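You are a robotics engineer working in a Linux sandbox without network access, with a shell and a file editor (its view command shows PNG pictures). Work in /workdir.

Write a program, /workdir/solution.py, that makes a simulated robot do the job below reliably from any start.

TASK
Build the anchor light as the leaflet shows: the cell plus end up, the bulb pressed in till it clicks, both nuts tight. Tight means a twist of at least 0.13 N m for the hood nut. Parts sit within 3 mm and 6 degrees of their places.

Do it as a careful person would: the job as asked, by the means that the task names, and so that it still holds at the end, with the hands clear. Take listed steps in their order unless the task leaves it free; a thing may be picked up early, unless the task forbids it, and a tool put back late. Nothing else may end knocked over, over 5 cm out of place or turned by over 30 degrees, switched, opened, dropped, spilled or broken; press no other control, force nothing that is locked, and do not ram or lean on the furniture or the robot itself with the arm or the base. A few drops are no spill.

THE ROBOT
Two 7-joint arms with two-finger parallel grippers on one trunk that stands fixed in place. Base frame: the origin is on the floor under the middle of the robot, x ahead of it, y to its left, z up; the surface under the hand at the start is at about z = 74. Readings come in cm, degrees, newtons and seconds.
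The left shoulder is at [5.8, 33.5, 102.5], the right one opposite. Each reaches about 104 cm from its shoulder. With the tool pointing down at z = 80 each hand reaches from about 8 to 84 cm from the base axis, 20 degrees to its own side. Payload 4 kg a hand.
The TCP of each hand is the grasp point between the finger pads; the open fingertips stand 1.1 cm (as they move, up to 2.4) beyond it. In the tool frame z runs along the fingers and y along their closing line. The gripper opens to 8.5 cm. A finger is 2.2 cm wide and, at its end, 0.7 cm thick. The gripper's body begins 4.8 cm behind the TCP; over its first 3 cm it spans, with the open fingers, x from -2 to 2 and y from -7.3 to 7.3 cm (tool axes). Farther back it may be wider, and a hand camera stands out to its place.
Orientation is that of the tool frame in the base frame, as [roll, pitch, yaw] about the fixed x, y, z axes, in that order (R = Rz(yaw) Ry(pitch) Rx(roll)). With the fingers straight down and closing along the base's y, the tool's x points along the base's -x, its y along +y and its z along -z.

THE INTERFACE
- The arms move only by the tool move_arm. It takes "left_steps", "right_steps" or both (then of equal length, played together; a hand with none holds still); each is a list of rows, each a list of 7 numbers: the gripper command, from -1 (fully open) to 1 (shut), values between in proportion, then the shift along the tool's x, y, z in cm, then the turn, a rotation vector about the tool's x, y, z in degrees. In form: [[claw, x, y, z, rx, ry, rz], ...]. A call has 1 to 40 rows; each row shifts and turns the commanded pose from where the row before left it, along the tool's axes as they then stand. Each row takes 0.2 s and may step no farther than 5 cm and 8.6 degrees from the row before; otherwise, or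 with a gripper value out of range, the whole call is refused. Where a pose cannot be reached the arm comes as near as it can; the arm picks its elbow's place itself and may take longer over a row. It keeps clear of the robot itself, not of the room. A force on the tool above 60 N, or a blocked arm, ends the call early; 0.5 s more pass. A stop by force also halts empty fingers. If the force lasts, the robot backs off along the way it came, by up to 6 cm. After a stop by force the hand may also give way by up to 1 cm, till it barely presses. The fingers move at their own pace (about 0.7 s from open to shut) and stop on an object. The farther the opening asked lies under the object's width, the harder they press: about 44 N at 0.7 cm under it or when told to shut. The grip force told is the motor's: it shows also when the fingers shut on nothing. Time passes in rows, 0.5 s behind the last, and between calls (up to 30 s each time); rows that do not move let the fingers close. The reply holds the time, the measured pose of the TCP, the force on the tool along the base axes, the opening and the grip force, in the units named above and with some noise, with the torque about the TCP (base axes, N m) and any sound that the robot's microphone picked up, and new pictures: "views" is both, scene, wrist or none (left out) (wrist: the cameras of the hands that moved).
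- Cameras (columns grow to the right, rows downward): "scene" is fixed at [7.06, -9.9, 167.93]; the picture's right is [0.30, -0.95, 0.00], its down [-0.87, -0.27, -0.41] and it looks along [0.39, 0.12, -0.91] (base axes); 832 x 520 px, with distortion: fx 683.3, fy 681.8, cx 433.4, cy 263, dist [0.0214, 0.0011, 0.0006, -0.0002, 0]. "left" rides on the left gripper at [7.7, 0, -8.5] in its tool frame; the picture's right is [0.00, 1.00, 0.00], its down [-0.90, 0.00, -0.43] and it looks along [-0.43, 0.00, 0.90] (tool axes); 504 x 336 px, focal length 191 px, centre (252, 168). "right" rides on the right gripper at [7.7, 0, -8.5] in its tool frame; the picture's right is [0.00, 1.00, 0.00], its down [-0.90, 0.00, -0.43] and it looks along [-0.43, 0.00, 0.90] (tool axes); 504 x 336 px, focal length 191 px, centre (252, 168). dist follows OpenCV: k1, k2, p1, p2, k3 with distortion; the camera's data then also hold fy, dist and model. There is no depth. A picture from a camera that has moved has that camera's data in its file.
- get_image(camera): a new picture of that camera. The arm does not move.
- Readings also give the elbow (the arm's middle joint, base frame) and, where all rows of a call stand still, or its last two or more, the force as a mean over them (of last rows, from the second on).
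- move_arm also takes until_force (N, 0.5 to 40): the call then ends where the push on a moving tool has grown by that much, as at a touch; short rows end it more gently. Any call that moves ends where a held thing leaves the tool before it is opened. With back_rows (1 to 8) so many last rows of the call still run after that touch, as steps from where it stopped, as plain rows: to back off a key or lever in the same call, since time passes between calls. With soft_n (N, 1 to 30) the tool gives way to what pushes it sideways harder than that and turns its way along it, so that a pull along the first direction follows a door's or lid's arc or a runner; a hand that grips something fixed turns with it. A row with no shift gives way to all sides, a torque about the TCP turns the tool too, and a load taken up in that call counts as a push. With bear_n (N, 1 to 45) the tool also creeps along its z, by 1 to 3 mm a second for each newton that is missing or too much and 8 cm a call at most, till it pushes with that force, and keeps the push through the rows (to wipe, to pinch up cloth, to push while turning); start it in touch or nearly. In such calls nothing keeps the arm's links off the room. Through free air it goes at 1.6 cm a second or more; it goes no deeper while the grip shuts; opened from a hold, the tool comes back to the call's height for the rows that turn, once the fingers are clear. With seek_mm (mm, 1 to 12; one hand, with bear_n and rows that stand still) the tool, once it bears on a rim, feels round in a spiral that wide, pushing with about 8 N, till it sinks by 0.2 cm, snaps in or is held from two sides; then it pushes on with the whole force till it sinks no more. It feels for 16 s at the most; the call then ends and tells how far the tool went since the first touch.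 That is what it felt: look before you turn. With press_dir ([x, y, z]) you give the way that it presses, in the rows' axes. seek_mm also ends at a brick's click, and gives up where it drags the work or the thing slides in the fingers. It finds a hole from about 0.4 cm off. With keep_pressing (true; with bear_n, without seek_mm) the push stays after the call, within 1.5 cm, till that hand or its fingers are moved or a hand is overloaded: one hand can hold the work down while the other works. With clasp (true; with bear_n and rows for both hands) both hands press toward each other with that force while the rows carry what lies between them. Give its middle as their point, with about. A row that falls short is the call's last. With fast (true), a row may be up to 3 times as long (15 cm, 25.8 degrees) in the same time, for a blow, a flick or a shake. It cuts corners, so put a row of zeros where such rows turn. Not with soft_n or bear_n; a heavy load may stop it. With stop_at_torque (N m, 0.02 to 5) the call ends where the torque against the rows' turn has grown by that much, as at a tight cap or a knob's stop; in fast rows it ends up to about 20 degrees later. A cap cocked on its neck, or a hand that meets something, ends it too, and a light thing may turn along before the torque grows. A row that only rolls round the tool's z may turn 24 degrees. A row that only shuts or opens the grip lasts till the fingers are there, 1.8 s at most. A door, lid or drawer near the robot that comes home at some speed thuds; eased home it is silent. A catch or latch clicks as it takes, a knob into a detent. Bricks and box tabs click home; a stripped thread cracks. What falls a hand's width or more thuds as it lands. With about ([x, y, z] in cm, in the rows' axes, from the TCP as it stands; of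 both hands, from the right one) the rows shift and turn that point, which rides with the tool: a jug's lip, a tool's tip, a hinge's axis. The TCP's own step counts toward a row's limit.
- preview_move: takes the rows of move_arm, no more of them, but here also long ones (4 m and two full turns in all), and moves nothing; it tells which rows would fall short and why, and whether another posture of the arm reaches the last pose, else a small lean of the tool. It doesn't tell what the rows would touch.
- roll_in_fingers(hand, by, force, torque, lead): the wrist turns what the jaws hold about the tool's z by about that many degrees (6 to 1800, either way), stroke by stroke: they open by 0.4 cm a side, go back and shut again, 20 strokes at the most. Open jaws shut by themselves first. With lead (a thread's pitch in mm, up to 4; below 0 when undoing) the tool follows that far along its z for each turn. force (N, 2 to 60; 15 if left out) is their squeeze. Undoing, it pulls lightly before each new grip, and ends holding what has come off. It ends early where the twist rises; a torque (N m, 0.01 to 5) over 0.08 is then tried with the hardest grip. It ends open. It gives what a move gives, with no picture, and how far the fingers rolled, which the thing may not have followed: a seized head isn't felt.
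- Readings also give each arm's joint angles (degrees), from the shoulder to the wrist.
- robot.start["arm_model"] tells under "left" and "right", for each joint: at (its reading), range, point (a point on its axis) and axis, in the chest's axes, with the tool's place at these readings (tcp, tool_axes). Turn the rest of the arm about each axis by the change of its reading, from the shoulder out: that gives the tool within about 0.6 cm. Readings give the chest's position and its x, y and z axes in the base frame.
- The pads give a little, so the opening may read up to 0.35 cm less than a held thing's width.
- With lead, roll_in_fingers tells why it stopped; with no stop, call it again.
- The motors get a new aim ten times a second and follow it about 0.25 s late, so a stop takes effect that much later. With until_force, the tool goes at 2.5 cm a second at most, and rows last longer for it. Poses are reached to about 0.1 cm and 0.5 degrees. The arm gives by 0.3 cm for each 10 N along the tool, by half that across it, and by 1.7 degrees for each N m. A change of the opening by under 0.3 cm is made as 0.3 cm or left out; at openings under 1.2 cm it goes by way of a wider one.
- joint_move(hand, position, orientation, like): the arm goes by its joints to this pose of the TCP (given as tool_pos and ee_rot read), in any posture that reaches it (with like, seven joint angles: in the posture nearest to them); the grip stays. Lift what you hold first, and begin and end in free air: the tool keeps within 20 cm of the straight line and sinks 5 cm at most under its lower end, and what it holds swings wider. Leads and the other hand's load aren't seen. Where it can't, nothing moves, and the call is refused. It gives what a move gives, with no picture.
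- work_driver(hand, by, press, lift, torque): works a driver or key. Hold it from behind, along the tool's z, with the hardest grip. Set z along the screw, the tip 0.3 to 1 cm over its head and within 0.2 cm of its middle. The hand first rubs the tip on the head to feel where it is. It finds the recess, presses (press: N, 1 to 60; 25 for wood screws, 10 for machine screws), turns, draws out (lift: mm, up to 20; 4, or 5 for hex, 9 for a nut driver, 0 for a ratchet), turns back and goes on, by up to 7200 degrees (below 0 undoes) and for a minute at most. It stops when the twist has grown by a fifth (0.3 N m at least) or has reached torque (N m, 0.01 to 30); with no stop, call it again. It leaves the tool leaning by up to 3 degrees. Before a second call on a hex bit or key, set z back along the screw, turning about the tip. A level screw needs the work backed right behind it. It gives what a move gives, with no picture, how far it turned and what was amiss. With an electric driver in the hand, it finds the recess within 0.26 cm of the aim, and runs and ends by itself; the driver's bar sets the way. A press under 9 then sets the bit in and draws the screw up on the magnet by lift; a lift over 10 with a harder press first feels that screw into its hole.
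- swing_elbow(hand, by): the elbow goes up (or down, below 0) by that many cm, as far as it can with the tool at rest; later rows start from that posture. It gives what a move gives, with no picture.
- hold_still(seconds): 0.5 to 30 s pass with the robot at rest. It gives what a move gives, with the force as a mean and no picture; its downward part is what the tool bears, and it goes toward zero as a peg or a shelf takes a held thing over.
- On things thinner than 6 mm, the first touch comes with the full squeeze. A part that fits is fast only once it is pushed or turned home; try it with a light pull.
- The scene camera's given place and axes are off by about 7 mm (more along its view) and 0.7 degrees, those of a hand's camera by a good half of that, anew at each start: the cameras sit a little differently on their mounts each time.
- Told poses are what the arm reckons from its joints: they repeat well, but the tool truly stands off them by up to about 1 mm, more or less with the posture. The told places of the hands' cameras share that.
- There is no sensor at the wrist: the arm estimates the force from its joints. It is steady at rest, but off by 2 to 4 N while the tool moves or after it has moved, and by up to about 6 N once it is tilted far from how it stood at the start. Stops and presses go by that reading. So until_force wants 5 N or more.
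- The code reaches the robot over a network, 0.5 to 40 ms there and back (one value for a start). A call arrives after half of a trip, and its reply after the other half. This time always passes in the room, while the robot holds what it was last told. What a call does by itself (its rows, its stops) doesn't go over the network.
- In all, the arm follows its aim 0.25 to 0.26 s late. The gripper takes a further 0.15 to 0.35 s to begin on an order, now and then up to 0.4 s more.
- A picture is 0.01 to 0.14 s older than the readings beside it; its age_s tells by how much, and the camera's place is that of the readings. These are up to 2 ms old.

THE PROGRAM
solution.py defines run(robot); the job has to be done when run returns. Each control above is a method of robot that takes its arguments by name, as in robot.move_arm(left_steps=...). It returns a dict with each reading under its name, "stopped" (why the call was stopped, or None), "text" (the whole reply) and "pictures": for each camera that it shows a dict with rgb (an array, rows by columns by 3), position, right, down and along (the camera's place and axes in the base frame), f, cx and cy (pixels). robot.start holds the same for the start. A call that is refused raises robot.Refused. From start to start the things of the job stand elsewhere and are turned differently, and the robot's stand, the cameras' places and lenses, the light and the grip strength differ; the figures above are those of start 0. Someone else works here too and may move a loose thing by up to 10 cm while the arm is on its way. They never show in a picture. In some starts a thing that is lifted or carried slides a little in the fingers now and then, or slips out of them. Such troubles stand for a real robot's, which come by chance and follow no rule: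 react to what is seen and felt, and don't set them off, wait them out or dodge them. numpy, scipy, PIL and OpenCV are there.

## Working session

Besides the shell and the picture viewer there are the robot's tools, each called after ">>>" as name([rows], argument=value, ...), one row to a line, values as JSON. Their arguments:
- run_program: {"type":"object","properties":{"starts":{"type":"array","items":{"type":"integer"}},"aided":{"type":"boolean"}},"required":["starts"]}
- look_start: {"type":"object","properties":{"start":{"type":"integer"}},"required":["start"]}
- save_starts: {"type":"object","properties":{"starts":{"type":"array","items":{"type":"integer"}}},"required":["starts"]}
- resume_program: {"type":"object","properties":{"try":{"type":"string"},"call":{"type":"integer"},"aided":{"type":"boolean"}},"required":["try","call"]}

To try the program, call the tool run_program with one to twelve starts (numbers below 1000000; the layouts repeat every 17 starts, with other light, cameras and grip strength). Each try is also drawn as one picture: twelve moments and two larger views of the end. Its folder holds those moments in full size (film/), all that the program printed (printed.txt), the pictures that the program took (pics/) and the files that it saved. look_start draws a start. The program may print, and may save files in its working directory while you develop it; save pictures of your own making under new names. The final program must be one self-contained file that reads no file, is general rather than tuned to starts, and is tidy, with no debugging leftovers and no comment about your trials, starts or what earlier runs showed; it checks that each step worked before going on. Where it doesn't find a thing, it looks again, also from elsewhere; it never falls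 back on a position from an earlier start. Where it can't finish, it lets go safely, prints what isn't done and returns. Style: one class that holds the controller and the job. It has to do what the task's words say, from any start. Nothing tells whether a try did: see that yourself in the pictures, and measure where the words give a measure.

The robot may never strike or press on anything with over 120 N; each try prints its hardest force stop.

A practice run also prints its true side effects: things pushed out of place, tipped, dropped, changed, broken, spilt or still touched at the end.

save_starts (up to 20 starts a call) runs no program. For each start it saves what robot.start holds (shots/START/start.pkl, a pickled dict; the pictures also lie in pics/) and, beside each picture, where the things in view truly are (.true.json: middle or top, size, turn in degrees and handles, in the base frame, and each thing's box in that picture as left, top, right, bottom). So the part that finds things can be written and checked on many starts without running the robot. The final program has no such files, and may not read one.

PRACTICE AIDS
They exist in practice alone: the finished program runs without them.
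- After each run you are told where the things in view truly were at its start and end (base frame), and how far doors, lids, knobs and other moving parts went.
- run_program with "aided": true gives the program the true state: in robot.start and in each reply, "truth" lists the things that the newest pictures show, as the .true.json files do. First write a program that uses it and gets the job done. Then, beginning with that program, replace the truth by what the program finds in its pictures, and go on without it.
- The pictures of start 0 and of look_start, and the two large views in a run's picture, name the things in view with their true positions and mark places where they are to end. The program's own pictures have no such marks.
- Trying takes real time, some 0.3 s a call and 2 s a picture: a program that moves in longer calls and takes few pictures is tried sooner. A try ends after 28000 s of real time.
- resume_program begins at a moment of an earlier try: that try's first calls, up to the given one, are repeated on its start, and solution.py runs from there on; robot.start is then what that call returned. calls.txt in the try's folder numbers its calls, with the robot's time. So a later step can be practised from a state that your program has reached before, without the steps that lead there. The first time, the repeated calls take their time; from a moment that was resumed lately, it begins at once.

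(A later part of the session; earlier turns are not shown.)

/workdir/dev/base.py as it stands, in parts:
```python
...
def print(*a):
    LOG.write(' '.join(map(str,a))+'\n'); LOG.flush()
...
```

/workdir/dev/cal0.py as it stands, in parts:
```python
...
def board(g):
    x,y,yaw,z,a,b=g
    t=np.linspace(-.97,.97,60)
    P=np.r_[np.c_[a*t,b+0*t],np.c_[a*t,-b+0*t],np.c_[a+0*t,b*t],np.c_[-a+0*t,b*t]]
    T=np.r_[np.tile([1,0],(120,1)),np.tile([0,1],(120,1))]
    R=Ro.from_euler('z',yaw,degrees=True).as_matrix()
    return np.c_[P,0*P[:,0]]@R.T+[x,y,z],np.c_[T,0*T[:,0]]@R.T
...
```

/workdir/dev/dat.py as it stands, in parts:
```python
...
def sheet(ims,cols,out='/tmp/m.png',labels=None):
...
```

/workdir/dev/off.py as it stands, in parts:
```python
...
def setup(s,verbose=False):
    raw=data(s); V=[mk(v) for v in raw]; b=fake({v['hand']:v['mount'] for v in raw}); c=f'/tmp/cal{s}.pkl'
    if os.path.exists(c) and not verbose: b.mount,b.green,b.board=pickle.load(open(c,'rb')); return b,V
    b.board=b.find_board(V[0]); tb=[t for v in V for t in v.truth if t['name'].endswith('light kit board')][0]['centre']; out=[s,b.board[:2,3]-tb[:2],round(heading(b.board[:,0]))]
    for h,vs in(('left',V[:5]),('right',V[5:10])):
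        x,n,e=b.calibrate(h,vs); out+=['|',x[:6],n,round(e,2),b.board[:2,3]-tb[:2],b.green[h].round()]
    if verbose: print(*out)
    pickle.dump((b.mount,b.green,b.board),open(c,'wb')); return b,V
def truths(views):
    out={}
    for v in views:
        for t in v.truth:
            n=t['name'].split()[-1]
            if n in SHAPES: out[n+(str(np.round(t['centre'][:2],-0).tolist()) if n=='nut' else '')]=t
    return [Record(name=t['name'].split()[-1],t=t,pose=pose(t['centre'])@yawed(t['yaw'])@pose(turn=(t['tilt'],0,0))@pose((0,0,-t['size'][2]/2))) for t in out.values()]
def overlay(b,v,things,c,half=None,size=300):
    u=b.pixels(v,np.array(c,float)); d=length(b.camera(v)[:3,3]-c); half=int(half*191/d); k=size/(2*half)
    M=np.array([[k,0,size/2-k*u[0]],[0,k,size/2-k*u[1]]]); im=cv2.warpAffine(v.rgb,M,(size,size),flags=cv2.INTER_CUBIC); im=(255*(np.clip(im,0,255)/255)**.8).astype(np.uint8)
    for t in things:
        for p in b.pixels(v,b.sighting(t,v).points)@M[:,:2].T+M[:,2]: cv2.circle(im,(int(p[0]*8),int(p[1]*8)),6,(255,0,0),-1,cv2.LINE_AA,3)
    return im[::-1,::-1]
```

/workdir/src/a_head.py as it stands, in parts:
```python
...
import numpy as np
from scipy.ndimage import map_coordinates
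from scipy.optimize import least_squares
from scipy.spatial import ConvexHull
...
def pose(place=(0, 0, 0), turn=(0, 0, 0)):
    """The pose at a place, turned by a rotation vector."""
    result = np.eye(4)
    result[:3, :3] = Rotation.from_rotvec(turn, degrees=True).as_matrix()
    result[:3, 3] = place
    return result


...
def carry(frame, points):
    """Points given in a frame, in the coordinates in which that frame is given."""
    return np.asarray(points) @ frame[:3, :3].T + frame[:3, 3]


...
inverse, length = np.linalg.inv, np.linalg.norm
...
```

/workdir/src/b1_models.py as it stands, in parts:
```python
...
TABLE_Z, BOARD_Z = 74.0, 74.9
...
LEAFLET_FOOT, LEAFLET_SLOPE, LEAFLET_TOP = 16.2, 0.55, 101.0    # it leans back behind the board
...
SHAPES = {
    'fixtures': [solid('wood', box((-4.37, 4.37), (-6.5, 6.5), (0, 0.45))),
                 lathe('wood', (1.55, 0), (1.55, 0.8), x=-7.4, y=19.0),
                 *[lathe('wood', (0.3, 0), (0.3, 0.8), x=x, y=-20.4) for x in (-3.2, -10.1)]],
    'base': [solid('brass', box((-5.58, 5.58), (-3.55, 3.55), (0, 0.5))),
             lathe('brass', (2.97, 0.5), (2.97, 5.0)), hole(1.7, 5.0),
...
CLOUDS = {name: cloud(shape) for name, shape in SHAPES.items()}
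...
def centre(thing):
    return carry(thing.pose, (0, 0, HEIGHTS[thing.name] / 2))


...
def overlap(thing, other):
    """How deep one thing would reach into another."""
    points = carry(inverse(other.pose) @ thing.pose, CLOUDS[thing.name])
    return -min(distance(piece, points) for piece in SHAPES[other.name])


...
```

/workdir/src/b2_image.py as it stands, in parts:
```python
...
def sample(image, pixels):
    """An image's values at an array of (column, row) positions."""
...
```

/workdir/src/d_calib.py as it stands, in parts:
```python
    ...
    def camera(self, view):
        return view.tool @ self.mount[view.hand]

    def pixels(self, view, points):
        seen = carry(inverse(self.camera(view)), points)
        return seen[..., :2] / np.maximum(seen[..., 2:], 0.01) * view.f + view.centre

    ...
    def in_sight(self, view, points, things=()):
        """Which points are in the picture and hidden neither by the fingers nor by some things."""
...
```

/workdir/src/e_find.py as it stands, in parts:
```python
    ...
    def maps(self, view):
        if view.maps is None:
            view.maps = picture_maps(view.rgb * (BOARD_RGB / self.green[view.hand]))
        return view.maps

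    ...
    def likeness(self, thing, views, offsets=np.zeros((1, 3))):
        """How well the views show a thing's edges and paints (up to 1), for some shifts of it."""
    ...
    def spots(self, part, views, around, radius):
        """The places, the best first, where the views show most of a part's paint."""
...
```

```bash
cd /workdir; cat src/b2_image.py src/c_motion.py
```

```text
# ---------------------------------------------------------------------------------- pictures

def sample(image, pixels):
    """An image's values at an array of (column, row) positions."""
    flat = np.asarray(pixels, np.float32).reshape(-1, 2)
    padded = np.resize(flat, (len(flat) // 1024 + 1, 1024, 2))
    values = cv2.remap(image, padded, None, cv2.INTER_LINEAR, borderMode=cv2.BORDER_REPLICATE)
    return values.reshape(-1, *image.shape[2:])[:len(flat)].reshape(*pixels.shape[:-1],
                                                                   *image.shape[2:])


def hidden(points, eye, shape):
    """Which points an eye cannot see because a solid of the shape lies between."""
    result = np.zeros(len(points), bool)
    rays = unit(points - eye)
    for piece in shape:
        way = piece.middle - eye
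        near = (rays @ way) ** 2 > way @ way - piece.radius ** 2
        if piece.paint not in ('hole', 'bore') and near.any():
            outside = points[near] @ piece.planes[:, :3].T + piece.planes[:, 3] + 0.04
            rate = (eye - points[near]) @ piece.planes[:, :3].T
            share = -outside / np.where(rate == 0, 1e-9, rate)
            result[near] |= (np.where(rate < 0, share, 0).max(1, initial=0)
                             < np.where(rate >= 0, share, 1).min(1, initial=1))
    return result


def bright_line(image, pixels, normals, reach):
    """How far along each normal a thin bright line lies, and how much brighter it is."""
    offsets = np.arange(-reach - 2, reach + 2.1, 0.25)
    places = pixels[:, None] + normals[:, None] * offsets[:, None]
    profile = sample(cv2.GaussianBlur(image, (0, 0), 0.7), places)
    ridge = profile[:, 8:-8] - np.maximum(profile[:, :-16], profile[:, 16:])
    weights = np.maximum(ridge - 0.3 * ridge.max(1, keepdims=True), 0) + 1e-9
    weights *= abs(offsets[8:-8] - offsets[8:-8][ridge.argmax(1), None]) < 1.5
    return weights @ offsets[8:-8] / weights.sum(1), ridge.max(1)


def picture_maps(rgb):
    """What the fits need of a balanced picture: its slopes, their directions, and its paints."""
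    red, green, blue = cv2.split(cv2.GaussianBlur(rgb, (0, 0), 0.7))
    grey = (red + green + blue) / 3
    layers = np.dstack([0.7 * grey, 1.2 * (red - green), 0.8 * (green - blue)])
    scale = 8 * (cv2.GaussianBlur(grey, (0, 0), 4) + 20)[..., None]
    dx, dy = (cv2.Sobel(layers, -1, *order) / scale for order in ((1, 0), (0, 1)))
    xx, yy, xy = (cv2.GaussianBlur((a * b).sum(2), (0, 0), 0.8)
                  for a, b in ((dx, dx), (dy, dy), (dx, dy)))
    grain = np.dstack([xx - yy, 2 * xy]) / (xx + yy + 0.015 ** 2)[..., None]
    red, green, blue = (np.log(layer + 8) for layer in (red, green, blue))
    colour = np.dstack([blue - green, red - green + 0.4 * (blue - green), green])
    density = {paint: np.exp(-0.5 * (((colour - mean) / spread) ** 2).sum(2)) / np.prod(spread)
               for paint, (mean, spread) in PAINTS.items()}
    paints = {paint: (own / (own + density['board'] + density['wood'] + 20)).astype(np.float32)
              for paint, own in density.items()}
    ground = density['board'] + density['wood']
    paints['none'] = (ground / (ground + 20)).astype(np.float32)
    return Record(dx=dx, dy=dy, grain=grain, paints=paints)


def nearest_edge(maps, pixels, normals, reach):
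    """How far along each normal the nearest strong edge lies, and how clear it is (0 to 1)."""
    offsets = np.linspace(-2.5, 2.5, 21) * reach
    places = pixels[:, None] + normals[:, None] * offsets[:, None]
    dx, dy = sample(maps.dx, places), sample(maps.dy, places)
    nx, ny = normals.T[..., None, None]
    square, along = ((dx * nx + dy * ny) ** 2).sum(2), ((dx * ny - dy * nx) ** 2).sum(2)
    weights = np.maximum(square - along, 0) * np.exp(-0.5 * (offsets / reach) ** 2) + 1e-12
    peak = weights.max(1)
    return weights @ offsets / weights.sum(1), np.sqrt(peak / (peak + 0.03 ** 2))


def features(name, eye):
    """What an eye sees of a shape: points along its edges with their steps, and painted points.

    The points of the paint 'none' lie just outside its outline.
    """
    shape, edges, faces, around = SHAPES[name], [], [], []
    for piece in shape:
        sight = eye - piece.points
        left, right = (sight * piece.left).sum(1), (sight * piece.right).sum(1)
        outline = left * right < 0
        edges.append(np.hstack([piece.points, piece.steps])[outline | piece.crease & (left > 0)])
        face = piece.points[~piece.crease & (left > 0.3 * length(eye))][::7]
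        faces.append((piece.paint, face[~hidden(face, eye, shape)]))
        around.append((piece.points + 0.35 * unit(piece.left + piece.right))[outline][::3])
    edges, around = np.vstack(edges), np.vstack(around)
    edges = edges[(length(edges[:, 3:], axis=1) > 0.05) & ~hidden(edges[:, :3], eye, shape)]
    return edges[:, :3], edges[:, 3:], faces + [('none', around[~hidden(2 * around - eye, eye, shape)])]


class AnchorLightBuilder:
    """Holds the robot's controls, what is known of the things on the table, and the job."""

    def __init__(self, robot):
        self.robot = robot
        self.readings = dict(robot.start)
        self.opening = {hand: self.gap(hand) for hand in SIDE}
        self.mount = {}
        for hand in SIDE:
            picture, camera = robot.start['pictures'][hand], np.eye(4)
            camera[:3] = np.array([picture[k] for k in ('right', 'down', 'along', 'position')]).T
            self.mount[hand] = inverse(self.tool(hand)) @ camera
        self.green = {}         # the board's colour in each camera, to balance its pictures by
        self.board = None       # the pose of the middle of the board's top
        self.things = []        # the board's fixtures, the base and the parts
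        self.held = None        # the part in the fingers

    # ------------------------------------------------------------------------------ the arms

    def call(self, control, **arguments):
        reply = getattr(self.robot, control)(**arguments)
        self.readings.update(reply)
        return reply

    def tool(self, hand):
        turn = Rotation.from_euler('xyz', self.readings[hand + '_ee_rot'], degrees=True)
        return pose(self.readings[hand + '_tool_pos'], turn.as_rotvec(degrees=True))

    def gap(self, hand):
        return self.readings[hand + '_finger_gap']

    def rows(self, hand, path, step, turn):
        """The rows of move_arm that lead from the tool's pose through the poses of a path."""
        claw = float(np.clip(1 - 2 * self.opening[hand] / FULL_GAP, -1, 1))
        rows, last = [], self.tool(hand)
        for end in path:
            for tool in between(hand, last, end, step, turn):
                change, last = inverse(last) @ tool, tool
                rows.append([claw, *change[:3, 3].tolist(), *turn_of(change).tolist()])
        return rows

    def move(self, hand, *path, step=3.5, turn=8.0, **options):
        """Moves through some poses. Only a touch that the options ask for may end it early."""
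        rows = self.rows(hand, path, step, turn)
        for first in range(0, len(rows), 40):
            reply = self.call('move_arm', **{hand + '_steps': rows[first:first + 40]}, **options)
            if reply['stopped']:
                break
        if reply['stopped'] and not (options and 'asked' in reply['stopped']):
            raise RuntimeError(f'the {hand} arm stopped: {reply["stopped"]}')
        return reply

    def grip(self, hand, opening):
        self.opening[hand] = opening
        self.move(hand, self.tool(hand))

    def reachable(self, hand, *path):
        rows = self.rows(hand, path, 25, 35)
        try:
            reply = self.robot.preview_move(**{hand + '_steps': rows})
        except self.robot.Refused:
            return False
        return 'every row is in reach' in reply['text']

    def ground(self, points):
        """The height of the board or table under some points."""
        on_board = (abs(carry(inverse(self.board), points)[..., :2]) < BOARD_HALF).all(-1)
        return np.where(on_board, BOARD_Z, TABLE_Z)

    def obstacles(self, *ignored):
        """Points on everything that stands up from the board or table."""
        edge = np.linspace(-1, 1, 81)
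        rim = np.vstack([box(edge, (-1, 1), (0,)), box((-1, 1), edge, (0,))]) * (*BOARD_HALF, 0)
        return np.vstack([carry(self.board, rim)]
                         + [carry(thing.pose, CLOUDS[thing.name]) for thing in self.things
                            if not any(thing is other for other in (self.held, *ignored))])

    def room(self, shape, tools, obstacles):
        """The least distance, at any of some poses, of a shape from the obstacles, ground or leaflet."""
        least = 3.0
        for tool in tools:
            points = carry(inverse(tool), obstacles)
            for piece in shape:
                corners = carry(tool, piece.corners)
                behind = carry(inverse(self.board), corners)[:, 0] - LEAFLET_FOOT
                leaflet = np.maximum(LEAFLET_SLOPE * (corners[:, 2] - TABLE_Z) - behind,
                                     corners[:, 2].min() - LEAFLET_TOP)
                least = min(least, leaflet.min(), 3 * (corners[:, 2] - self.ground(corners)).min())
                near = points[((points > piece.corners.min(0) - least)
                               & (points < piece.corners.max(0) + least)).all(1)]
                if len(near):
                    least = min(least, distance(piece, near))
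                if least <= 0:
                    return least
        return least

    def outline(self, hand):
        """The hand as it is now, with what it holds."""
        shape = hand_shape(round(self.gap(hand), 1))
        if self.held is not None:
            shape = shape + [solid('load', carry(self.held.in_hand, CLOUDS[self.held.name][::3]))]
        return shape

    def route(self, hand, end):
        """The lowest way to a pose, up, over and down, that passes well clear of everything."""
        shape, obstacles = self.outline(hand), self.obstacles()
        corners = np.vstack([piece.corners for piece in shape])
        for height in (7.5, 10.5, 13.5, 16, 18, 21, 24, 28):
            ends = [shifted(tool, z=max(0, BOARD_Z + height - carry(tool, corners)[:, 2].min()))
                    for tool in (self.tool(hand), end)]
            if self.room(shape, between(hand, *ends, 1.5, 6), obstacles) > 1.2:
                break
        return *ends, end

    def travel(self, hand, end):
        """Goes to a pose by a safe way, with the other arm out of the way."""
        for other in SIDE:
            if other != hand:
                self.park(other)
        self.move(hand, *self.route(hand, end), end)

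    def park(self, hand):
        """Takes an arm to its own side, high over the table, with its elbow up."""
        rest = pose((40, 48 * SIDE[hand], 108), (0, 0, 90 * SIDE[hand])) @ DOWN
        if length(self.tool(hand)[:3, 3] - rest[:3, 3]) < 2:
            return
        if self.board is None:
            here = self.tool(hand)
            self.move(hand, shifted(here, x=min(0, 42 - here[0, 3]), z=110 - here[2, 3]))
        else:
            self.move(hand, *self.route(hand, rest))
        if self.board is None or self.readings[hand + '_elbow'][2] < 130:
            angles = Rotation.from_matrix(rest[:3, :3]).as_euler('xyz', degrees=True)
            self.call('joint_move', hand=hand, position=rest[:3, 3].tolist(),
                      orientation=angles.tolist(), like=ELBOW_UP)
```

```bash
cd /workdir; cat src/d_calib.py src/e_find.py
```

```text
    # --------------------------------------------------------------------------- the cameras

    def look(self, hand):
        """A picture from a hand's camera, with the hand at rest."""
        self.call('hold_still', seconds=0.5)
        picture = self.robot.get_image(camera=hand)['pictures'][hand]
        return Record(hand=hand, tool=self.tool(hand), gap=self.gap(hand), f=picture['f'],
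                      centre=np.array([picture['cx'], picture['cy']]) - 0.5,
                      rgb=picture['rgb'].astype(np.float32), maps=None)

    def camera(self, view):
        return view.tool @ self.mount[view.hand]

    def pixels(self, view, points):
        seen = carry(inverse(self.camera(view)), points)
        return seen[..., :2] / np.maximum(seen[..., 2:], 0.01) * view.f + view.centre

    def across(self, view, points, steps):
        """Where the points of an edge lie in a picture, the edge's normals and its steps' lengths."""
        pixels = self.pixels(view, points)
        along = (self.pixels(view, points + 0.01 * steps) - pixels) * 100
        return pixels, unit(along)[..., ::-1] * (1, -1), length(along, axis=-1)

    def screens(self, view, things):
        """The poses and shapes of the fingers and of some things, as they may block a view."""
        return ([(view.tool, hand_shape(round(view.gap, 1))[:5])]
                + [(thing.pose, SHAPES[thing.name]) for thing in things])

    def in_sight(self, view, points, things=()):
        """Which points are in the picture and hidden neither by the fingers nor by some things."""
        pixels, eye = self.pixels(view, points), self.camera(view)[:3, 3]
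        seen = ((pixels > 3) & (pixels < np.array(view.rgb.shape[1::-1]) - 4)).all(-1)
        for frame, shape in self.screens(view, things):
            back = inverse(frame)
            seen[seen] = ~hidden(carry(back, points[seen]), carry(back, eye), shape)
        return seen

    def find_board(self, view):
        """The board's rough pose from the green in a picture, or None."""
        cells = np.stack(np.meshgrid(np.arange(10, 100, 0.5), np.arange(-60, 60, 0.5), BOARD_Z), -1)
        cells = cells.reshape(240, 180, 3)
        red, green, blue = sample(view.rgb, self.pixels(view, cells)).transpose(2, 0, 1)
        seen = self.in_sight(view, cells.reshape(-1, 3)).reshape(cells.shape[:2])
        votes = np.where((green > 1.04 * red) & (green > blue), 1, -1).astype(np.float32) * seen
        offsets = np.stack(np.meshgrid(*[np.arange(-30, 30.1, 0.5)] * 2, 0), -1).reshape(121, 121, 3)
        best = 0.4, None
        for yaw in range(-20, 21, 2):
            mask = (abs(carry(yawed(-yaw), offsets)[..., :2]) <= BOARD_HALF).all(-1)
            match = cv2.filter2D(votes, -1, (mask / mask.sum()).astype(np.float32),
                                 borderType=cv2.BORDER_CONSTANT)
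            if match.max() > best[0]:
                best = match.max(), pose(cells.reshape(-1, 3)[match.argmax()], (0, 0, yaw))
        return best[1]

    def calibrate(self, hand, views):
        """Fits the board's pose and the camera's place on the hand to the board's white line."""
        edge, told, rough = np.linspace(-0.97, 0.97, 70), self.mount[hand], self.board
        line = np.vstack([box(edge, (-1, 1), (0,)), box((-1, 1), edge, (0,))]) * (*LINE_HALF, 0)
        steps = np.repeat([[1, 0, 0], [0, 1, 0]], 2 * len(edge), axis=0)

        def misses(values):
            self.mount[hand] = told @ pose(values[:3], values[3:6])
            self.board = rough @ pose((*values[6:8], 0), (0, 0, values[8]))
            return np.concatenate(
                [((self.pixels(view, carry(self.board, points)) - pixels) * normals).sum(1)
                 for view, points, pixels, normals in found] + [values[:6]])

        values = np.zeros(9)
        for reach in (10, 7, 4, 3, 2, 2):
            found, points = [], carry(self.board, line)
            for view in views:
                pixels, normals, _ = self.across(view, points, steps @ self.board[:3, :3].T)
                offsets, strength = bright_line(view.rgb[..., 2], pixels, normals, reach)
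                good = self.in_sight(view, points) & (strength > 8)
                found.append((view, line[good], (pixels + normals * offsets[:, None])[good],
                              normals[good]))
            values = least_squares(misses, values, loss='cauchy', f_scale=reach / 7).x
            errors = abs(misses(values))
        if len(errors) < 200 or np.median(errors) > 0.5:
            self.mount[hand], self.board = told, rough
            raise RuntimeError(f'the {hand} camera does not make out the line round the board')
        field = carry(self.board, box(*[np.linspace(-0.9, 0.9, 20)] * 2, (0,)) * (*BOARD_HALF, 0))
        self.green[hand] = np.median(np.vstack(
            [sample(view.rgb, self.pixels(view, field))[self.in_sight(view, field)]
             for view in views]), axis=0)
        return values, len(errors), np.median(errors)

    # ------------------------------------------------------------------------ finding things

    def maps(self, view):
        if view.maps is None:
            view.maps = picture_maps(view.rgb * (BOARD_RGB / self.green[view.hand]))
        return view.maps

    def others(self, thing):
        return [other for other in self.things if other is not thing]

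    def sighting(self, thing, view):
        """The edges and painted points of a thing that a view shows, in the base frame."""
        points, steps, faces = features(thing.name, carry(inverse(thing.pose), self.camera(view)[:3, 3]))
        paints = np.array([paint for paint, face in faces for _ in face])
        everything = carry(thing.pose, np.vstack([points] + [face for _, face in faces]))
        seen = self.in_sight(view, everything, self.others(thing))
        edge, face = seen[:len(points)], seen[len(points):]
        return Record(points=everything[:len(points)][edge], steps=steps[edge] @ thing.pose[:3, :3].T,
                      faces=everything[len(points):][face], paints=paints[face])

    def likeness(self, thing, views, offsets=np.zeros((1, 3))):
        """How well the views show a thing's edges and paints (up to 1), for some shifts of it."""
        sums, counts = np.zeros((3, len(offsets))), np.array([15.0, 5.0, 5.0])
        for view in views:
            seen, maps = self.sighting(thing, view), self.maps(view)
            _, normals, lengths = self.across(view, seen.points, seen.steps)
            grain = sample(maps.grain, self.pixels(view, seen.points + offsets[:, None]))
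            wanted = np.c_[normals[:, 0] ** 2 - normals[:, 1] ** 2, 2 * normals.prod(1)]
            sums[0] += (grain * wanted).sum(2) @ lengths
            counts[0] += lengths.sum()
            for paint in set(seen.paints):
                pixels = self.pixels(view, seen.faces[seen.paints == paint] + offsets[:, None])
                sums[1 + (paint == 'none')] += sample(maps.paints[paint], pixels).sum(1)
                counts[1 + (paint == 'none')] += pixels.shape[1]
        return (np.array([0.55, 0.3, 0.15]) / counts) @ sums

    def fit(self, thing, views, slack, reaches=(1.5, 1.2, 1, 1, 0.8, 0.8)):
        """Moves a thing so that its edges lie on those in the views.

        slack tells how far it may be expected to move and turn along and about the base's axes.
        """
        middle = pose(centre(thing))
        first, values = thing.pose, np.zeros(6)
        for reach in reaches:
            rows, wanted = [np.diag(1 / np.array(slack))], [-values / slack]
            for view in views:
                seen = self.sighting(thing, view)
                pixels, normals, lengths = self.across(view, seen.points, seen.steps)
                offsets, clarity = nearest_edge(self.maps(view), pixels, normals, reach)
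                weights = clarity * np.sqrt(np.minimum(lengths, 3) / (1 + (offsets / reach) ** 2))
                arms = np.radians(seen.points - centre(thing))
                ways = [np.tile(axis, (len(arms), 1)) for axis in np.eye(3)]
                ways += [np.cross(axis, arms) for axis in np.eye(3)]
                rates = [((self.pixels(view, seen.points + 0.01 * way) - pixels) * normals).sum(1)
                         for way in ways]
                rows.append(np.array(rates).T * 100 * weights[:, None])
                wanted.append(1.4 * offsets * weights)
            values += np.linalg.lstsq(np.vstack(rows), np.concatenate(wanted), rcond=None)[0]
            thing.pose = middle @ pose(values[:3], values[3:]) @ inverse(middle) @ first

    def resting(self, name, place, tilt, yaw):
        """The pose in which a part rests with its middle over a place, perhaps on the board's edge."""
        above = pose((place[0], place[1], 0))
        turned = yawed(yaw) @ pitched(tilt) @ pose((0, 0, -HEIGHTS[name] / 2))
        points = carry(turned, np.vstack([CLOUDS[name]] + [piece.corners for piece in SHAPES[name]]))
        points[:, 2] = self.ground(carry(above, points)) - points[:, 2]
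        planes = ConvexHull(points).equations
        planes = planes[planes[:, 2] > 0.9]
        heights = -planes[:, 3] / planes[:, 2]
        lean = np.degrees(np.cross((0, 0, 1), planes[heights.argmin(), :3]))
        if length(lean) < 4 or tilt == 90 and abs(lean @ turned[:3, 2]) > 4:
            return shifted(above, z=heights.min()) @ turned
        return shifted(above, z=heights.min()) @ pose(turn=lean) @ turned

    def settle(self, part, views):
        """Fits a resting part to the views and returns its likeness."""
        level = min(abs(tilt_of(part) - tilt) for tilt in (0, 90, 180)) < 3
        self.fit(part, views, LEVEL if level else LEANING)
        for other in self.others(part):
            if overlap(part, other) > 0.35:
                return 0.0
        return self.likeness(part, views)[0]

    def spots(self, part, views, around, radius):
        """The places, the best first, where the views show most of a part's paint."""
        facts, steps = PARTS[part.name], np.arange(-radius, radius + 0.1, 0.4)
        cells = box(steps + around[0], steps + around[1], (0,))
        cells[:, 2] = self.ground(cells) + facts.level
        total, count = np.zeros(len(cells)), np.full(len(cells), 0.7)
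        for view in views:
            free = np.pad(np.ones(np.array(view.rgb.shape[:2]) - 2, np.float32), 1)
            for frame, shape in self.screens(view, self.others(part)):
                for piece in shape:
                    corners = self.pixels(view, carry(frame, piece.corners)).clip(-2000, 2000)
                    cv2.fillConvexPoly(free, cv2.convexHull(corners.round().astype(np.int32)), 0)
            pixels = self.pixels(view, cells)
            total += sample(free * self.maps(view).paints[facts.paint], pixels)
            count += sample(free, pixels)
        heat, size = (total / count).reshape(len(steps), -1), RADII[part.name] / 0.4
        heat = cv2.GaussianBlur(heat, (0, 0), 0.6 * size) - 0.8 * cv2.GaussianBlur(heat, (0, 0), 1.5 * size)
        heat *= (carry(inverse(self.board), cells)[:, 0] < LEAFLET_FOOT + 0.5).reshape(heat.shape)
        peaks = np.flatnonzero((heat == cv2.dilate(heat, np.ones((7, 7))))
                               & (heat > max(0.03, 0.3 * heat.max())))
        return cells[peaks[np.argsort(-heat.flat[peaks])][:5]]

    def search(self, part, views, around, radius):
        """Gives a part the pose near some place that the views bear out best; returns its likeness."""
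        def trial(near, place, tilt, yaw, step, count):
            shifts = box(*[step * np.arange(-count, count + 1)] * 2, (0,))
            shifts[:, 2] = self.ground(place + shifts) - self.ground(place)
            part.pose = self.resting(part.name, place, tilt, yaw)
            scores = self.likeness(part, near, shifts)
            return Record(score=scores.max(), place=place + shifts[scores.argmax()], tilt=tilt,
                          yaw=yaw, near=near)

        guesses, fits = [], [Record(score=0.0, pose=part.pose)]
        for spot in self.spots(part, views, around, radius):
            near = [view for view in views if self.in_sight(view, spot[None], self.others(part))[0]]
            near = sorted(near, key=lambda view: length(self.camera(view)[:3, 3] - spot))[:4]
            for tilt in PARTS[part.name].tilts:
                yaws = range(0, 360, 24) if tilt == 90 else range(0, 180, 12) if part.name in EARED else [0]
                reach = 9 if part.name == 'lens' and tilt == 0 else 5
                guesses += [trial(near, spot, tilt, yaw, 0.25, reach) for yaw in yaws]
        for guess in sorted(guesses, key=lambda guess: -guess.score)[:6]:
            turns = (-8, -4, 0, 4, 8) if guess.tilt == 90 or part.name in EARED else (0,)
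            guess = max((trial(guess.near, guess.place, guess.tilt, guess.yaw + turn, 0.1, 4)
                         for turn in turns), key=lambda guess: guess.score)
            part.pose = self.resting(part.name, guess.place, guess.tilt, guess.yaw)
            fits.append(Record(score=self.settle(part, guess.near), pose=part.pose))
        best = max(fits, key=lambda fit: fit.score)
        part.pose = best.pose
        return best.score
```

```bash
cd /workdir; cat dev/dat.py dev/off.py dev/evalsurvey.py dev/collect.py
```

```text
import glob,pickle,sys,time,numpy as np,cv2
np.set_printoptions(precision=2,suppress=True,linewidth=200)
FILES={int(f.split('start')[1].split('/')[0]):f for f in glob.glob('/workdir/runs/01[456]_start*/views.pkl')}
def data(s): return pickle.load(open(FILES[s],'rb'))['views']
def sheet(ims,cols,out='/tmp/m.png',labels=None):
    h=max(i.shape[0] for i in ims);w=max(i.shape[1] for i in ims)
    W=np.zeros((h*((len(ims)+cols-1)//cols),w*cols,3),np.uint8)
    for k,i in enumerate(ims):
        i=np.ascontiguousarray(i if i.ndim==3 else np.dstack([i]*3)).astype(np.uint8).copy()
        if labels: cv2.putText(i,str(labels[k]),(2,11),0,0.38,(255,0,255),1)
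        W[k//cols*h:k//cols*h+i.shape[0],k%cols*w:k%cols*w+i.shape[1]]=i
    cv2.imwrite(out,W[:,:,::-1])
import sys; sys.path.insert(0,'/workdir/dev')
from dat import *
import os
exec(''.join(open('/workdir/src/'+f).read() for f in sorted(os.listdir('/workdir/src')) if f.endswith('.py')))
def mk(v): return Record(hand=v['hand'],tool=v['tool'],gap=v['gap'],f=191.1,centre=np.array([251.5,167.5]),rgb=v['rgb'].astype(np.float32),maps=None,tag=v['tag'],truth=v['truth'])
def fake(mounts):
    b=AnchorLightBuilder.__new__(AnchorLightBuilder); b.mount=dict(mounts); b.green={}; b.board=None; b.things=[]; b.held=None; return b
def setup(s,verbose=False):
    raw=data(s); V=[mk(v) for v in raw]; b=fake({v['hand']:v['mount'] for v in raw}); c=f'/tmp/cal{s}.pkl'
    if os.path.exists(c) and not verbose: b.mount,b.green,b.board=pickle.load(open(c,'rb')); return b,V
    b.board=b.find_board(V[0]); tb=[t for v in V for t in v.truth if t['name'].endswith('light kit board')][0]['centre']; out=[s,b.board[:2,3]-tb[:2],round(heading(b.board[:,0]))]
    for h,vs in(('left',V[:5]),('right',V[5:10])):
        x,n,e=b.calibrate(h,vs); out+=['|',x[:6],n,round(e,2),b.board[:2,3]-tb[:2],b.green[h].round()]
    if verbose: print(*out)
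    pickle.dump((b.mount,b.green,b.board),open(c,'wb')); return b,V
def truths(views):
    out={}
    for v in views:
        for t in v.truth:
            n=t['name'].split()[-1]
            if n in SHAPES: out[n+(str(np.round(t['centre'][:2],-0).tolist()) if n=='nut' else '')]=t
    return [Record(name=t['name'].split()[-1],t=t,pose=pose(t['centre'])@yawed(t['yaw'])@pose(turn=(t['tilt'],0,0))@pose((0,0,-t['size'][2]/2))) for t in out.values()]
def overlay(b,v,things,c,half=None,size=300):
    u=b.pixels(v,np.array(c,float)); d=length(b.camera(v)[:3,3]-c); half=int(half*191/d); k=size/(2*half)
    M=np.array([[k,0,size/2-k*u[0]],[0,k,size/2-k*u[1]]]); im=cv2.warpAffine(v.rgb,M,(size,size),flags=cv2.INTER_CUBIC); im=(255*(np.clip(im,0,255)/255)**.8).astype(np.uint8)
    for t in things:
        for p in b.pixels(v,b.sighting(t,v).points)@M[:,:2].T+M[:,2]: cv2.circle(im,(int(p[0]*8),int(p[1]*8)),6,(255,0,0),-1,cv2.LINE_AA,3)
    return im[::-1,::-1]
exec(open('/workdir/dev/off.py').read())
from multiprocessing import Pool
cv2.setNumThreads(1)
def one(s):
    t0=time.time(); b,V=setup(s); S=V[:10]; T=truths(S); out=[]
    base=Record(name='base',pose=b.board@yawed(90)); b.things=[base]; b.fit(base,S,LEVEL); b.things.append(Record(name='fixtures',pose=b.board))
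    for name in ('hood','deck','cell','lens','bulb','nut','nut'):
        p=Record(name=name,pose=np.eye(4)); sc=b.search(p,S,b.board[:2,3],42); b.things.append(p)
        t=min([t for t in T if t.name==name],key=lambda t:length(centre(t)-centre(p))); e=length(centre(t)-centre(p))
        tilt=round(np.degrees(np.arccos(p.pose[2,2]))); ye=wrap(2*(heading(p.pose[:,0])-t.t['yaw']))/2 if name in EARED else 0
        q=Record(name=name,pose=np.eye(4)); sc2=b.search(q,S,b.board[:2,3],42) if name!='nut' or len(b.things)==8 else 0
        bad=e>.3 or abs(tilt-t.t['tilt'])>20 or abs(ye)>3
        out.append(f"{name} {sc:.2f}/{sc2:.2f}"+(f" **e{e:.1f} t{tilt} y{ye:.0f}**" if bad else ''))
    return f'{s} '+' | '.join(out)+f' {time.time()-t0:.0f}s'
if __name__=='__main__':
    with Pool(2) as P:
        for r in P.imap(one,[int(a) for a in sys.argv[1:]] or sorted(FILES)): print(r,flush=True)

import pickle
LOG=open('log.txt','w')
def log(*a): LOG.write(' '.join(map(str,a))+'\n'); LOG.flush()
np.set_printoptions(precision=2,suppress=True,linewidth=200)
def run(robot):
    b=AnchorLightBuilder(robot); views=[]; truth={}
    def pic(h,tag):
        b.call('hold_still',seconds=0.5); r=robot.get_image(camera=h); T=r.get('truth') or []
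        views.append(dict(hand=h,tag=tag,rgb=r['pictures'][h]['rgb'],tool=b.tool(h),gap=b.gap(h),truth=T,mount=b.mount[h],joints=b.readings[h+'_joint angles']))
        log(tag,h,b.tool(h)[:3,3],np.round(b.readings[h+'_joint angles']).astype(int),b.readings[h+'_elbow'],b.readings['time'])
        for t in T:
            n=t['name'].split()[-1]
            if n=='nut':
                old=[k for k in truth if k.startswith('nut') and length(np.array(truth[k]['centre'])-t['centre'])<1.5]
                free=[k for k in('nut0','nut1') if k not in truth]
                n=old[0] if old else free[0] if free else min(('nut0','nut1'),key=lambda k:length(np.array(truth[k]['centre'])-t['centre']))
            truth[n]=t
    def things():
        out=[]
        for k,t in truth.items():
            n=k.rstrip('01')
            if n in SHAPES:
                H=t['size'][2]; T=pose(t['centre'])@yawed(t['yaw'])@pose(turn=(t['tilt'],0,0))@pose((0,0,-H/2))
                out.append(Record(name=n,pose=T,key=k))
        return out
    try:
        for h in sorted(SIDE,key=lambda h:-SIDE[h]*b.tool(h)[1,3]): b.park(h); log('parked',h,b.tool(h)[:3,3],b.readings[h+'_joint angles'])
        for h,s in SIDE.items():
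            first=pose((42,8*s,105),(0,0,20*s))@DOWN
            if b.board is None: b.move(h,first,first)
            else: b.travel(h,first)
            pic(h,'over')
            b.board=pose((*truth['board']['centre'][:2],BOARD_Z)); b.things=things()
            for y,yaw in ((21,25),(17,100),(14,180),(8,250)):
                b.travel(h,pose(carry(b.board,(-3,y*s,22)),(0,0,yaw*s))@DOWN); pic(h,'survey')
        b.things=things()
        for key in sorted([t.key for t in b.things if t.name!='base'],key=lambda k:truth[k]['centre'][1]):
            b.things=things(); t=[t for t in b.things if t.key==key][0]; c=truth[key]['centre']; P=PARTS[t.name]
            gap=min(FULL_GAP,P.width+2.4); z=truth[key]['foot_top_z'][0]+P.tips+fingertip(P.width) if truth[key]['tilt']<45 else c[2]+2
            obs=b.obstacles(t); opts=[]
            for h in SIDE:
                for yaw in range(0,360,20):
                    T=pose((c[0],c[1],z),(0,0,yaw))@DOWN
                    cost=strain(h,T)+strain(h,shifted(T,z=10))+.3*np.random.rand()-.5*SIDE[h]*np.sign(c[1]-b.board[1,3])
                    if cost<9 and b.room(hand_shape(round(gap,1)),[shifted(T,z=d) for d in(3,5,8)],obs)>.6: opts.append((cost,h,T))
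            for cost,h,T in sorted(opts,key=lambda o:o[0])[:5]:
                if b.reachable(h,shifted(T,z=10),T): break
            else: log('no plan',key); continue
            b.opening[h]=gap; b.travel(h,shifted(T,z=10)); pic(h,key+'_far'); b.move(h,shifted(T,z=3.5)); pic(h,key+'_near')
    finally:
        pickle.dump(dict(views=views,start={k:v for k,v in robot.start['pictures']['scene'].items()}),open('views.pkl','wb'))
```

```bash
cd /workdir; python3 - <<'E'
import re
p='src/e_find.py'; s=open(p).read()
s=s.replace("planes = planes[planes[:, 2] > 0.9]","planes = planes[planes[:, 2] > 0.05]")
s=s.replace("if length(lean) < 4 or tilt == 90","if not 4 < length(lean) < 25 or tilt == 90")
open(p,'w').write(s)
p='src/a_head.py'; s=open(p).read()
s=s.replace("from scipy.ndimage import map_coordinates\n","")
open(p,'w').write(s)
E
OMP_NUM_THREADS=1 OPENBLAS_NUM_THREADS=1 python3 dev/evalsurvey.py
```

```text
17 hood 0.68/0.31 | deck 0.81/0.37 | cell 0.66/0.00 | lens 0.68/0.37 | bulb 0.58/0.43 | nut 0.78/0.59 | nut 0.59/0.00 25s
18 hood 0.65/0.22 | deck 0.85/0.28 | cell 0.71/0.00 | lens 0.74/0.32 | bulb 0.59/0.58 | nut 0.74/0.58 | nut 0.58/0.00 23s
19 hood 0.62/0.33 | deck 0.76/0.27 | cell 0.60/0.00 | lens 0.71/0.35 | bulb 0.49/0.49 | nut 0.71/0.68 | nut 0.68/0.00 22s
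20 hood 0.66/0.30 | deck 0.81/0.37 | cell 0.71/0.00 | lens 0.70/0.38 | bulb 0.63/0.63 | nut 0.59/0.56 | nut 0.56/0.00 24s
21 hood 0.71/0.27 | deck 0.84/0.29 | cell 0.68/0.00 | lens 0.43/0.44 **e60.2 t90 y0** | bulb 0.48/0.31 | nut 0.78/0.74 | nut 0.74/0.00 22s
22 hood 0.71/0.31 | deck 0.66/0.27 | cell 0.66/0.00 | lens 0.75/0.40 | bulb 0.49/0.36 | nut 0.71/0.68 | nut 0.68/0.00 23s
23 hood 0.66/0.33 | deck 0.71/0.30 | cell 0.74/0.00 | lens 0.75/0.43 | bulb 0.46/0.37 | nut 0.72/0.67 | nut 0.67/0.00 25s
24 hood 0.72/0.00 | deck 0.79/0.29 | cell 0.63/0.00 | lens 0.75/0.27 | bulb 0.59/0.60 | nut 0.77/0.60 | nut 0.60/0.00 24s
25 hood 0.71/0.27 | deck 0.82/0.29 | cell 0.67/0.00 | lens 0.78/0.42 | bulb 0.61/0.46 | nut 0.62/0.61 | nut 0.61/0.00 25s
26 hood 0.66/0.22 | deck 0.74/0.29 | cell 0.72/0.00 | lens 0.73/0.50 | bulb 0.52/0.40 | nut 0.62/0.60 | nut 0.60/0.00 25s
27 hood 0.64/0.27 | deck 0.75/0.31 | cell 0.78/0.00 | lens 0.69/0.34 | bulb 0.60/0.60 | nut 0.55/0.53 | nut 0.53/0.00 24s
28 hood 0.71/0.23 | deck 0.82/0.30 | cell 0.55/0.00 | lens 0.76/0.40 | bulb 0.64/0.64 | nut 0.80/0.66 | nut 0.66/0.00 25s
29 hood 0.72/0.34 | deck 0.83/0.30 | cell 0.78/0.00 | lens 0.70/0.28 | bulb 0.62/0.38 | nut 0.64/0.63 | nut 0.63/0.00 24s
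30 hood 0.72/0.28 | deck 0.84/0.28 | cell 0.65/0.00 | lens 0.75/0.30 | bulb 0.59/0.37 | nut 0.57/0.53 | nut 0.53/0.00 22s
31 hood 0.70/0.25 | deck 0.81/0.27 | cell 0.78/0.00 | lens 0.75/0.35 | bulb 0.59/0.59 | nut 0.72/0.46 | nut 0.46/0.00 **e0.4 t0 y0** 23s
32 hood 0.68/0.33 | deck 0.72/0.30 | cell 0.70/0.00 | lens 0.80/0.33 | bulb 0.62/0.28 | nut 0.79/0.56 | nut 0.56/0.00 25s
33 hood 0.68/0.29 | deck 0.81/0.29 | cell 0.67/0.00 | lens 0.76/0.33 | bulb 0.65/0.30 | nut 0.73/0.58 | nut 0.58/0.00 24s
```

```bash
cd /workdir; python3 - <<'E'
p='src/b1_models.py'; s=open(p).read()
s=s.replace("""    points = carry(inverse(other.pose) @ thing.pose, CLOUDS[thing.name])
""","""    points = np.vstack([CLOUDS[thing.name], [piece.middle for piece in SHAPES[thing.name]]])
    points = carry(inverse(other.pose) @ thing.pose, points)
""")
open(p,'w').write(s)
E
cat > /tmp/t1.py <<'E'
exec(open('/workdir/dev/off.py').read())
b,V=setup(21); S=V[:10]; T=truths(S)
t=[t for t in T if t.name=='lens'][0]; print(t.t['centre'], b.board[:3,3])
b.things=[x for x in T if x.name in('hood','deck','cell','base')]+[Record(name='fixtures',pose=b.board)]
p=Record(name='lens',pose=t.pose.copy())
print(b.spots(p,S,b.board[:2,3],42))
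ims=[];L=[]
for v in S:
    if b.in_sight(v,centre(t)[None])[0]:
        ims.append(overlay(b,v,[],centre(t),7,240)); L.append('%.2f'%b.likeness(p,[v])[0])
        m=Record(**vars(v)); m.rgb=np.dstack([b.maps(v).paints['glass']*255]*3); ims.append(overlay(b,m,[],centre(t),7,240)); L.append('')
print(b.likeness(p,S))
sheet(ims,6,labels=L)
E
python3 /tmp/t1.py
```

```text
[57.7, 4.2, 78.0] [46.51  0.08 74.9 ]
[[ 61.71   4.48  77.  ]
 [ 33.71  13.68  77.9 ]
 [ 10.11 -29.52  77.  ]
 [ 62.91  -8.32  77.  ]
 [ 47.31 -19.12  77.9 ]]
[0.66]
```

View /tmp/m.png

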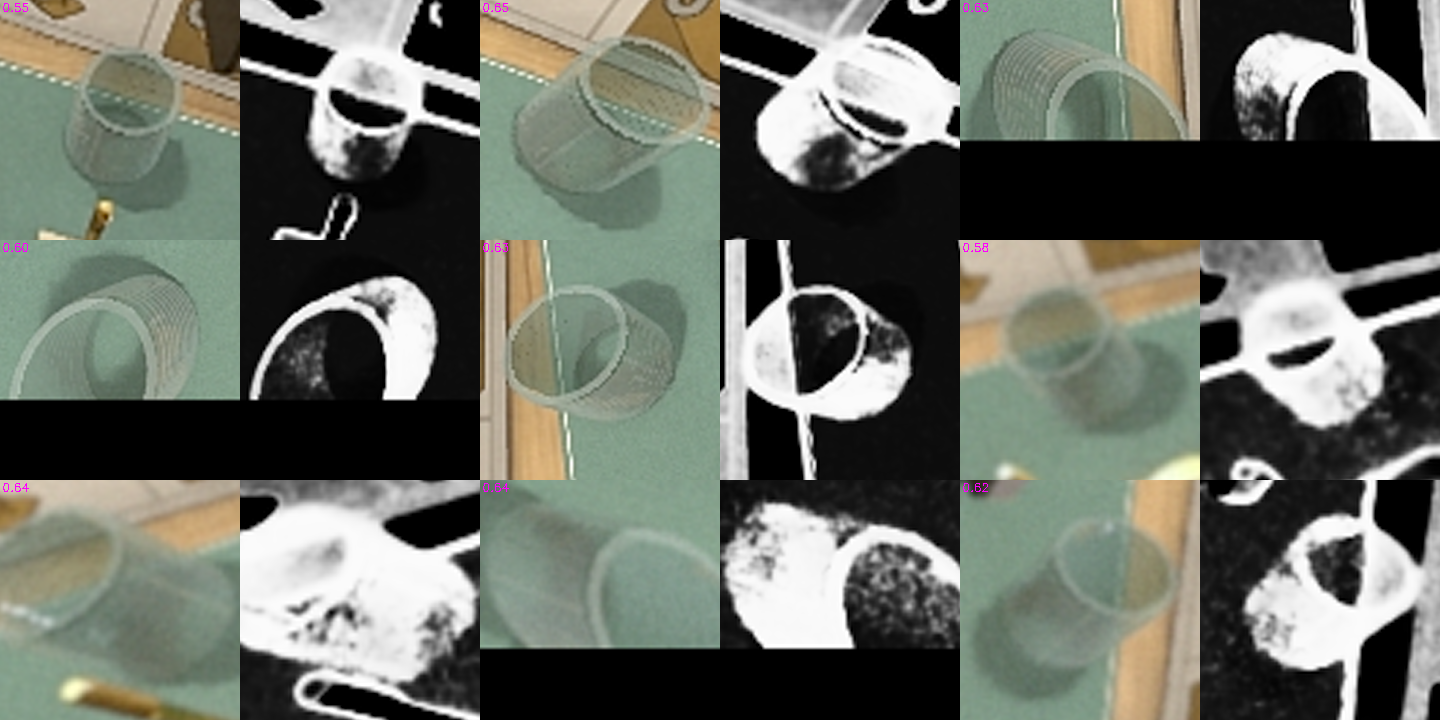

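```bash
cd /workdir; python3 - <<'E'
p='src/e_find.py'; s=open(p).read()
s=s.replace("""            pixels = self.pixels(view, cells)
            total += sample(free * self.maps(view).paints[facts.paint], pixels)
            count += sample(free, pixels)
""","""            pixels, eye = self.pixels(view, cells), self.camera(view)[:3, 3]
            behind = eye + (cells - eye) * (eye[2] - TABLE_Z) / (eye[2] - cells[:, 2:])
            weights = sample(free, pixels) * (carry(inverse(self.board), behind)[:, 0] < LEAFLET_FOOT)
            total += weights * sample(self.maps(view).paints[facts.paint], pixels)
            count += weights
""")
s=s.replace("""        heat *= (carry(inverse(self.board), cells)[:, 0] < LEAFLET_FOOT + 0.5).reshape(heat.shape)
""","")
s=s.replace("reach = 9 if part.name == 'lens' and tilt == 0 else 5","reach = 14 if part.name == 'lens' and tilt == 0 else 5")
open(p,'w').write(s)
E
OMP_NUM_THREADS=1 OPENBLAS_NUM_THREADS=1 python3 dev/evalsurvey.py
```

```text
17 hood 0.68/0.31 | deck 0.81/0.37 | cell 0.66/0.00 | lens 0.68/0.37 | bulb 0.58/0.43 | nut 0.78/0.59 | nut 0.59/0.00 24s
18 hood 0.65/0.22 | deck 0.85/0.28 | cell 0.71/0.00 | lens 0.74/0.32 | bulb 0.59/0.00 | nut 0.74/0.58 | nut 0.58/0.00 23s
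19 hood 0.62/0.33 | deck 0.76/0.27 | cell 0.60/0.00 | lens 0.71/0.35 | bulb 0.49/0.00 | nut 0.71/0.68 | nut 0.68/0.00 22s
20 hood 0.66/0.30 | deck 0.81/0.37 | cell 0.71/0.00 | lens 0.70/0.38 | bulb 0.63/0.34 | nut 0.59/0.56 | nut 0.56/0.00 23s
21 hood 0.71/0.27 | deck 0.84/0.29 | cell 0.68/0.00 | lens 0.68/0.44 | bulb 0.48/0.00 | nut 0.78/0.74 | nut 0.74/0.00 21s
22 hood 0.71/0.31 | deck 0.66/0.27 | cell 0.66/0.00 | lens 0.75/0.49 | bulb 0.49/0.42 | nut 0.71/0.68 | nut 0.68/0.00 21s
23 hood 0.66/0.33 | deck 0.72/0.30 **e0.1 t0 y3** | cell 0.74/0.00 | lens 0.75/0.43 | bulb 0.46/0.37 | nut 0.72/0.67 | nut 0.67/0.00 22s
24 hood 0.72/0.00 | deck 0.79/0.29 | cell 0.63/0.00 | lens 0.75/0.32 | bulb 0.59/0.00 | nut 0.77/0.60 | nut 0.60/0.00 22s
25 hood 0.71/0.27 | deck 0.82/0.29 | cell 0.67/0.00 | lens 0.78/0.42 | bulb 0.61/0.46 | nut 0.62/0.61 | nut 0.61/0.00 21s
26 hood 0.67/0.22 | deck 0.76/0.29 | cell 0.72/0.00 | lens 0.73/0.51 | bulb 0.52/0.40 | nut 0.62/0.59 | nut 0.59/0.00 22s
27 hood 0.64/0.27 | deck 0.75/0.31 | cell 0.78/0.00 | lens 0.69/0.34 | bulb 0.60/0.00 | nut 0.55/0.53 | nut 0.53/0.00 22s
28 hood 0.71/0.23 | deck 0.82/0.30 | cell 0.55/0.00 | lens 0.76/0.40 | bulb 0.64/0.00 | nut 0.80/0.66 | nut 0.66/0.00 23s
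29 hood 0.72/0.34 | deck 0.83/0.30 | cell 0.77/0.00 | lens 0.70/0.28 | bulb 0.62/0.38 | nut 0.64/0.63 | nut 0.63/0.00 22s
30 hood 0.72/0.28 | deck 0.84/0.28 | cell 0.65/0.00 | lens 0.75/0.48 | bulb 0.59/0.37 | nut 0.57/0.53 | nut 0.53/0.00 23s
31 hood 0.70/0.25 | deck 0.81/0.27 | cell 0.78/0.00 | lens 0.77/0.35 | bulb 0.59/0.35 | nut 0.72/0.46 | nut 0.46/0.00 **e0.4 t0 y0** 23s
32 hood 0.68/0.33 | deck 0.72/0.30 | cell 0.70/0.00 | lens 0.80/0.33 | bulb 0.62/0.28 | nut 0.79/0.56 | nut 0.56/0.00 27s
33 hood 0.68/0.29 | deck 0.81/0.29 | cell 0.67/0.00 | lens 0.76/0.33 | bulb 0.65/0.30 | nut 0.73/0.58 | nut 0.58/0.00 26s
```

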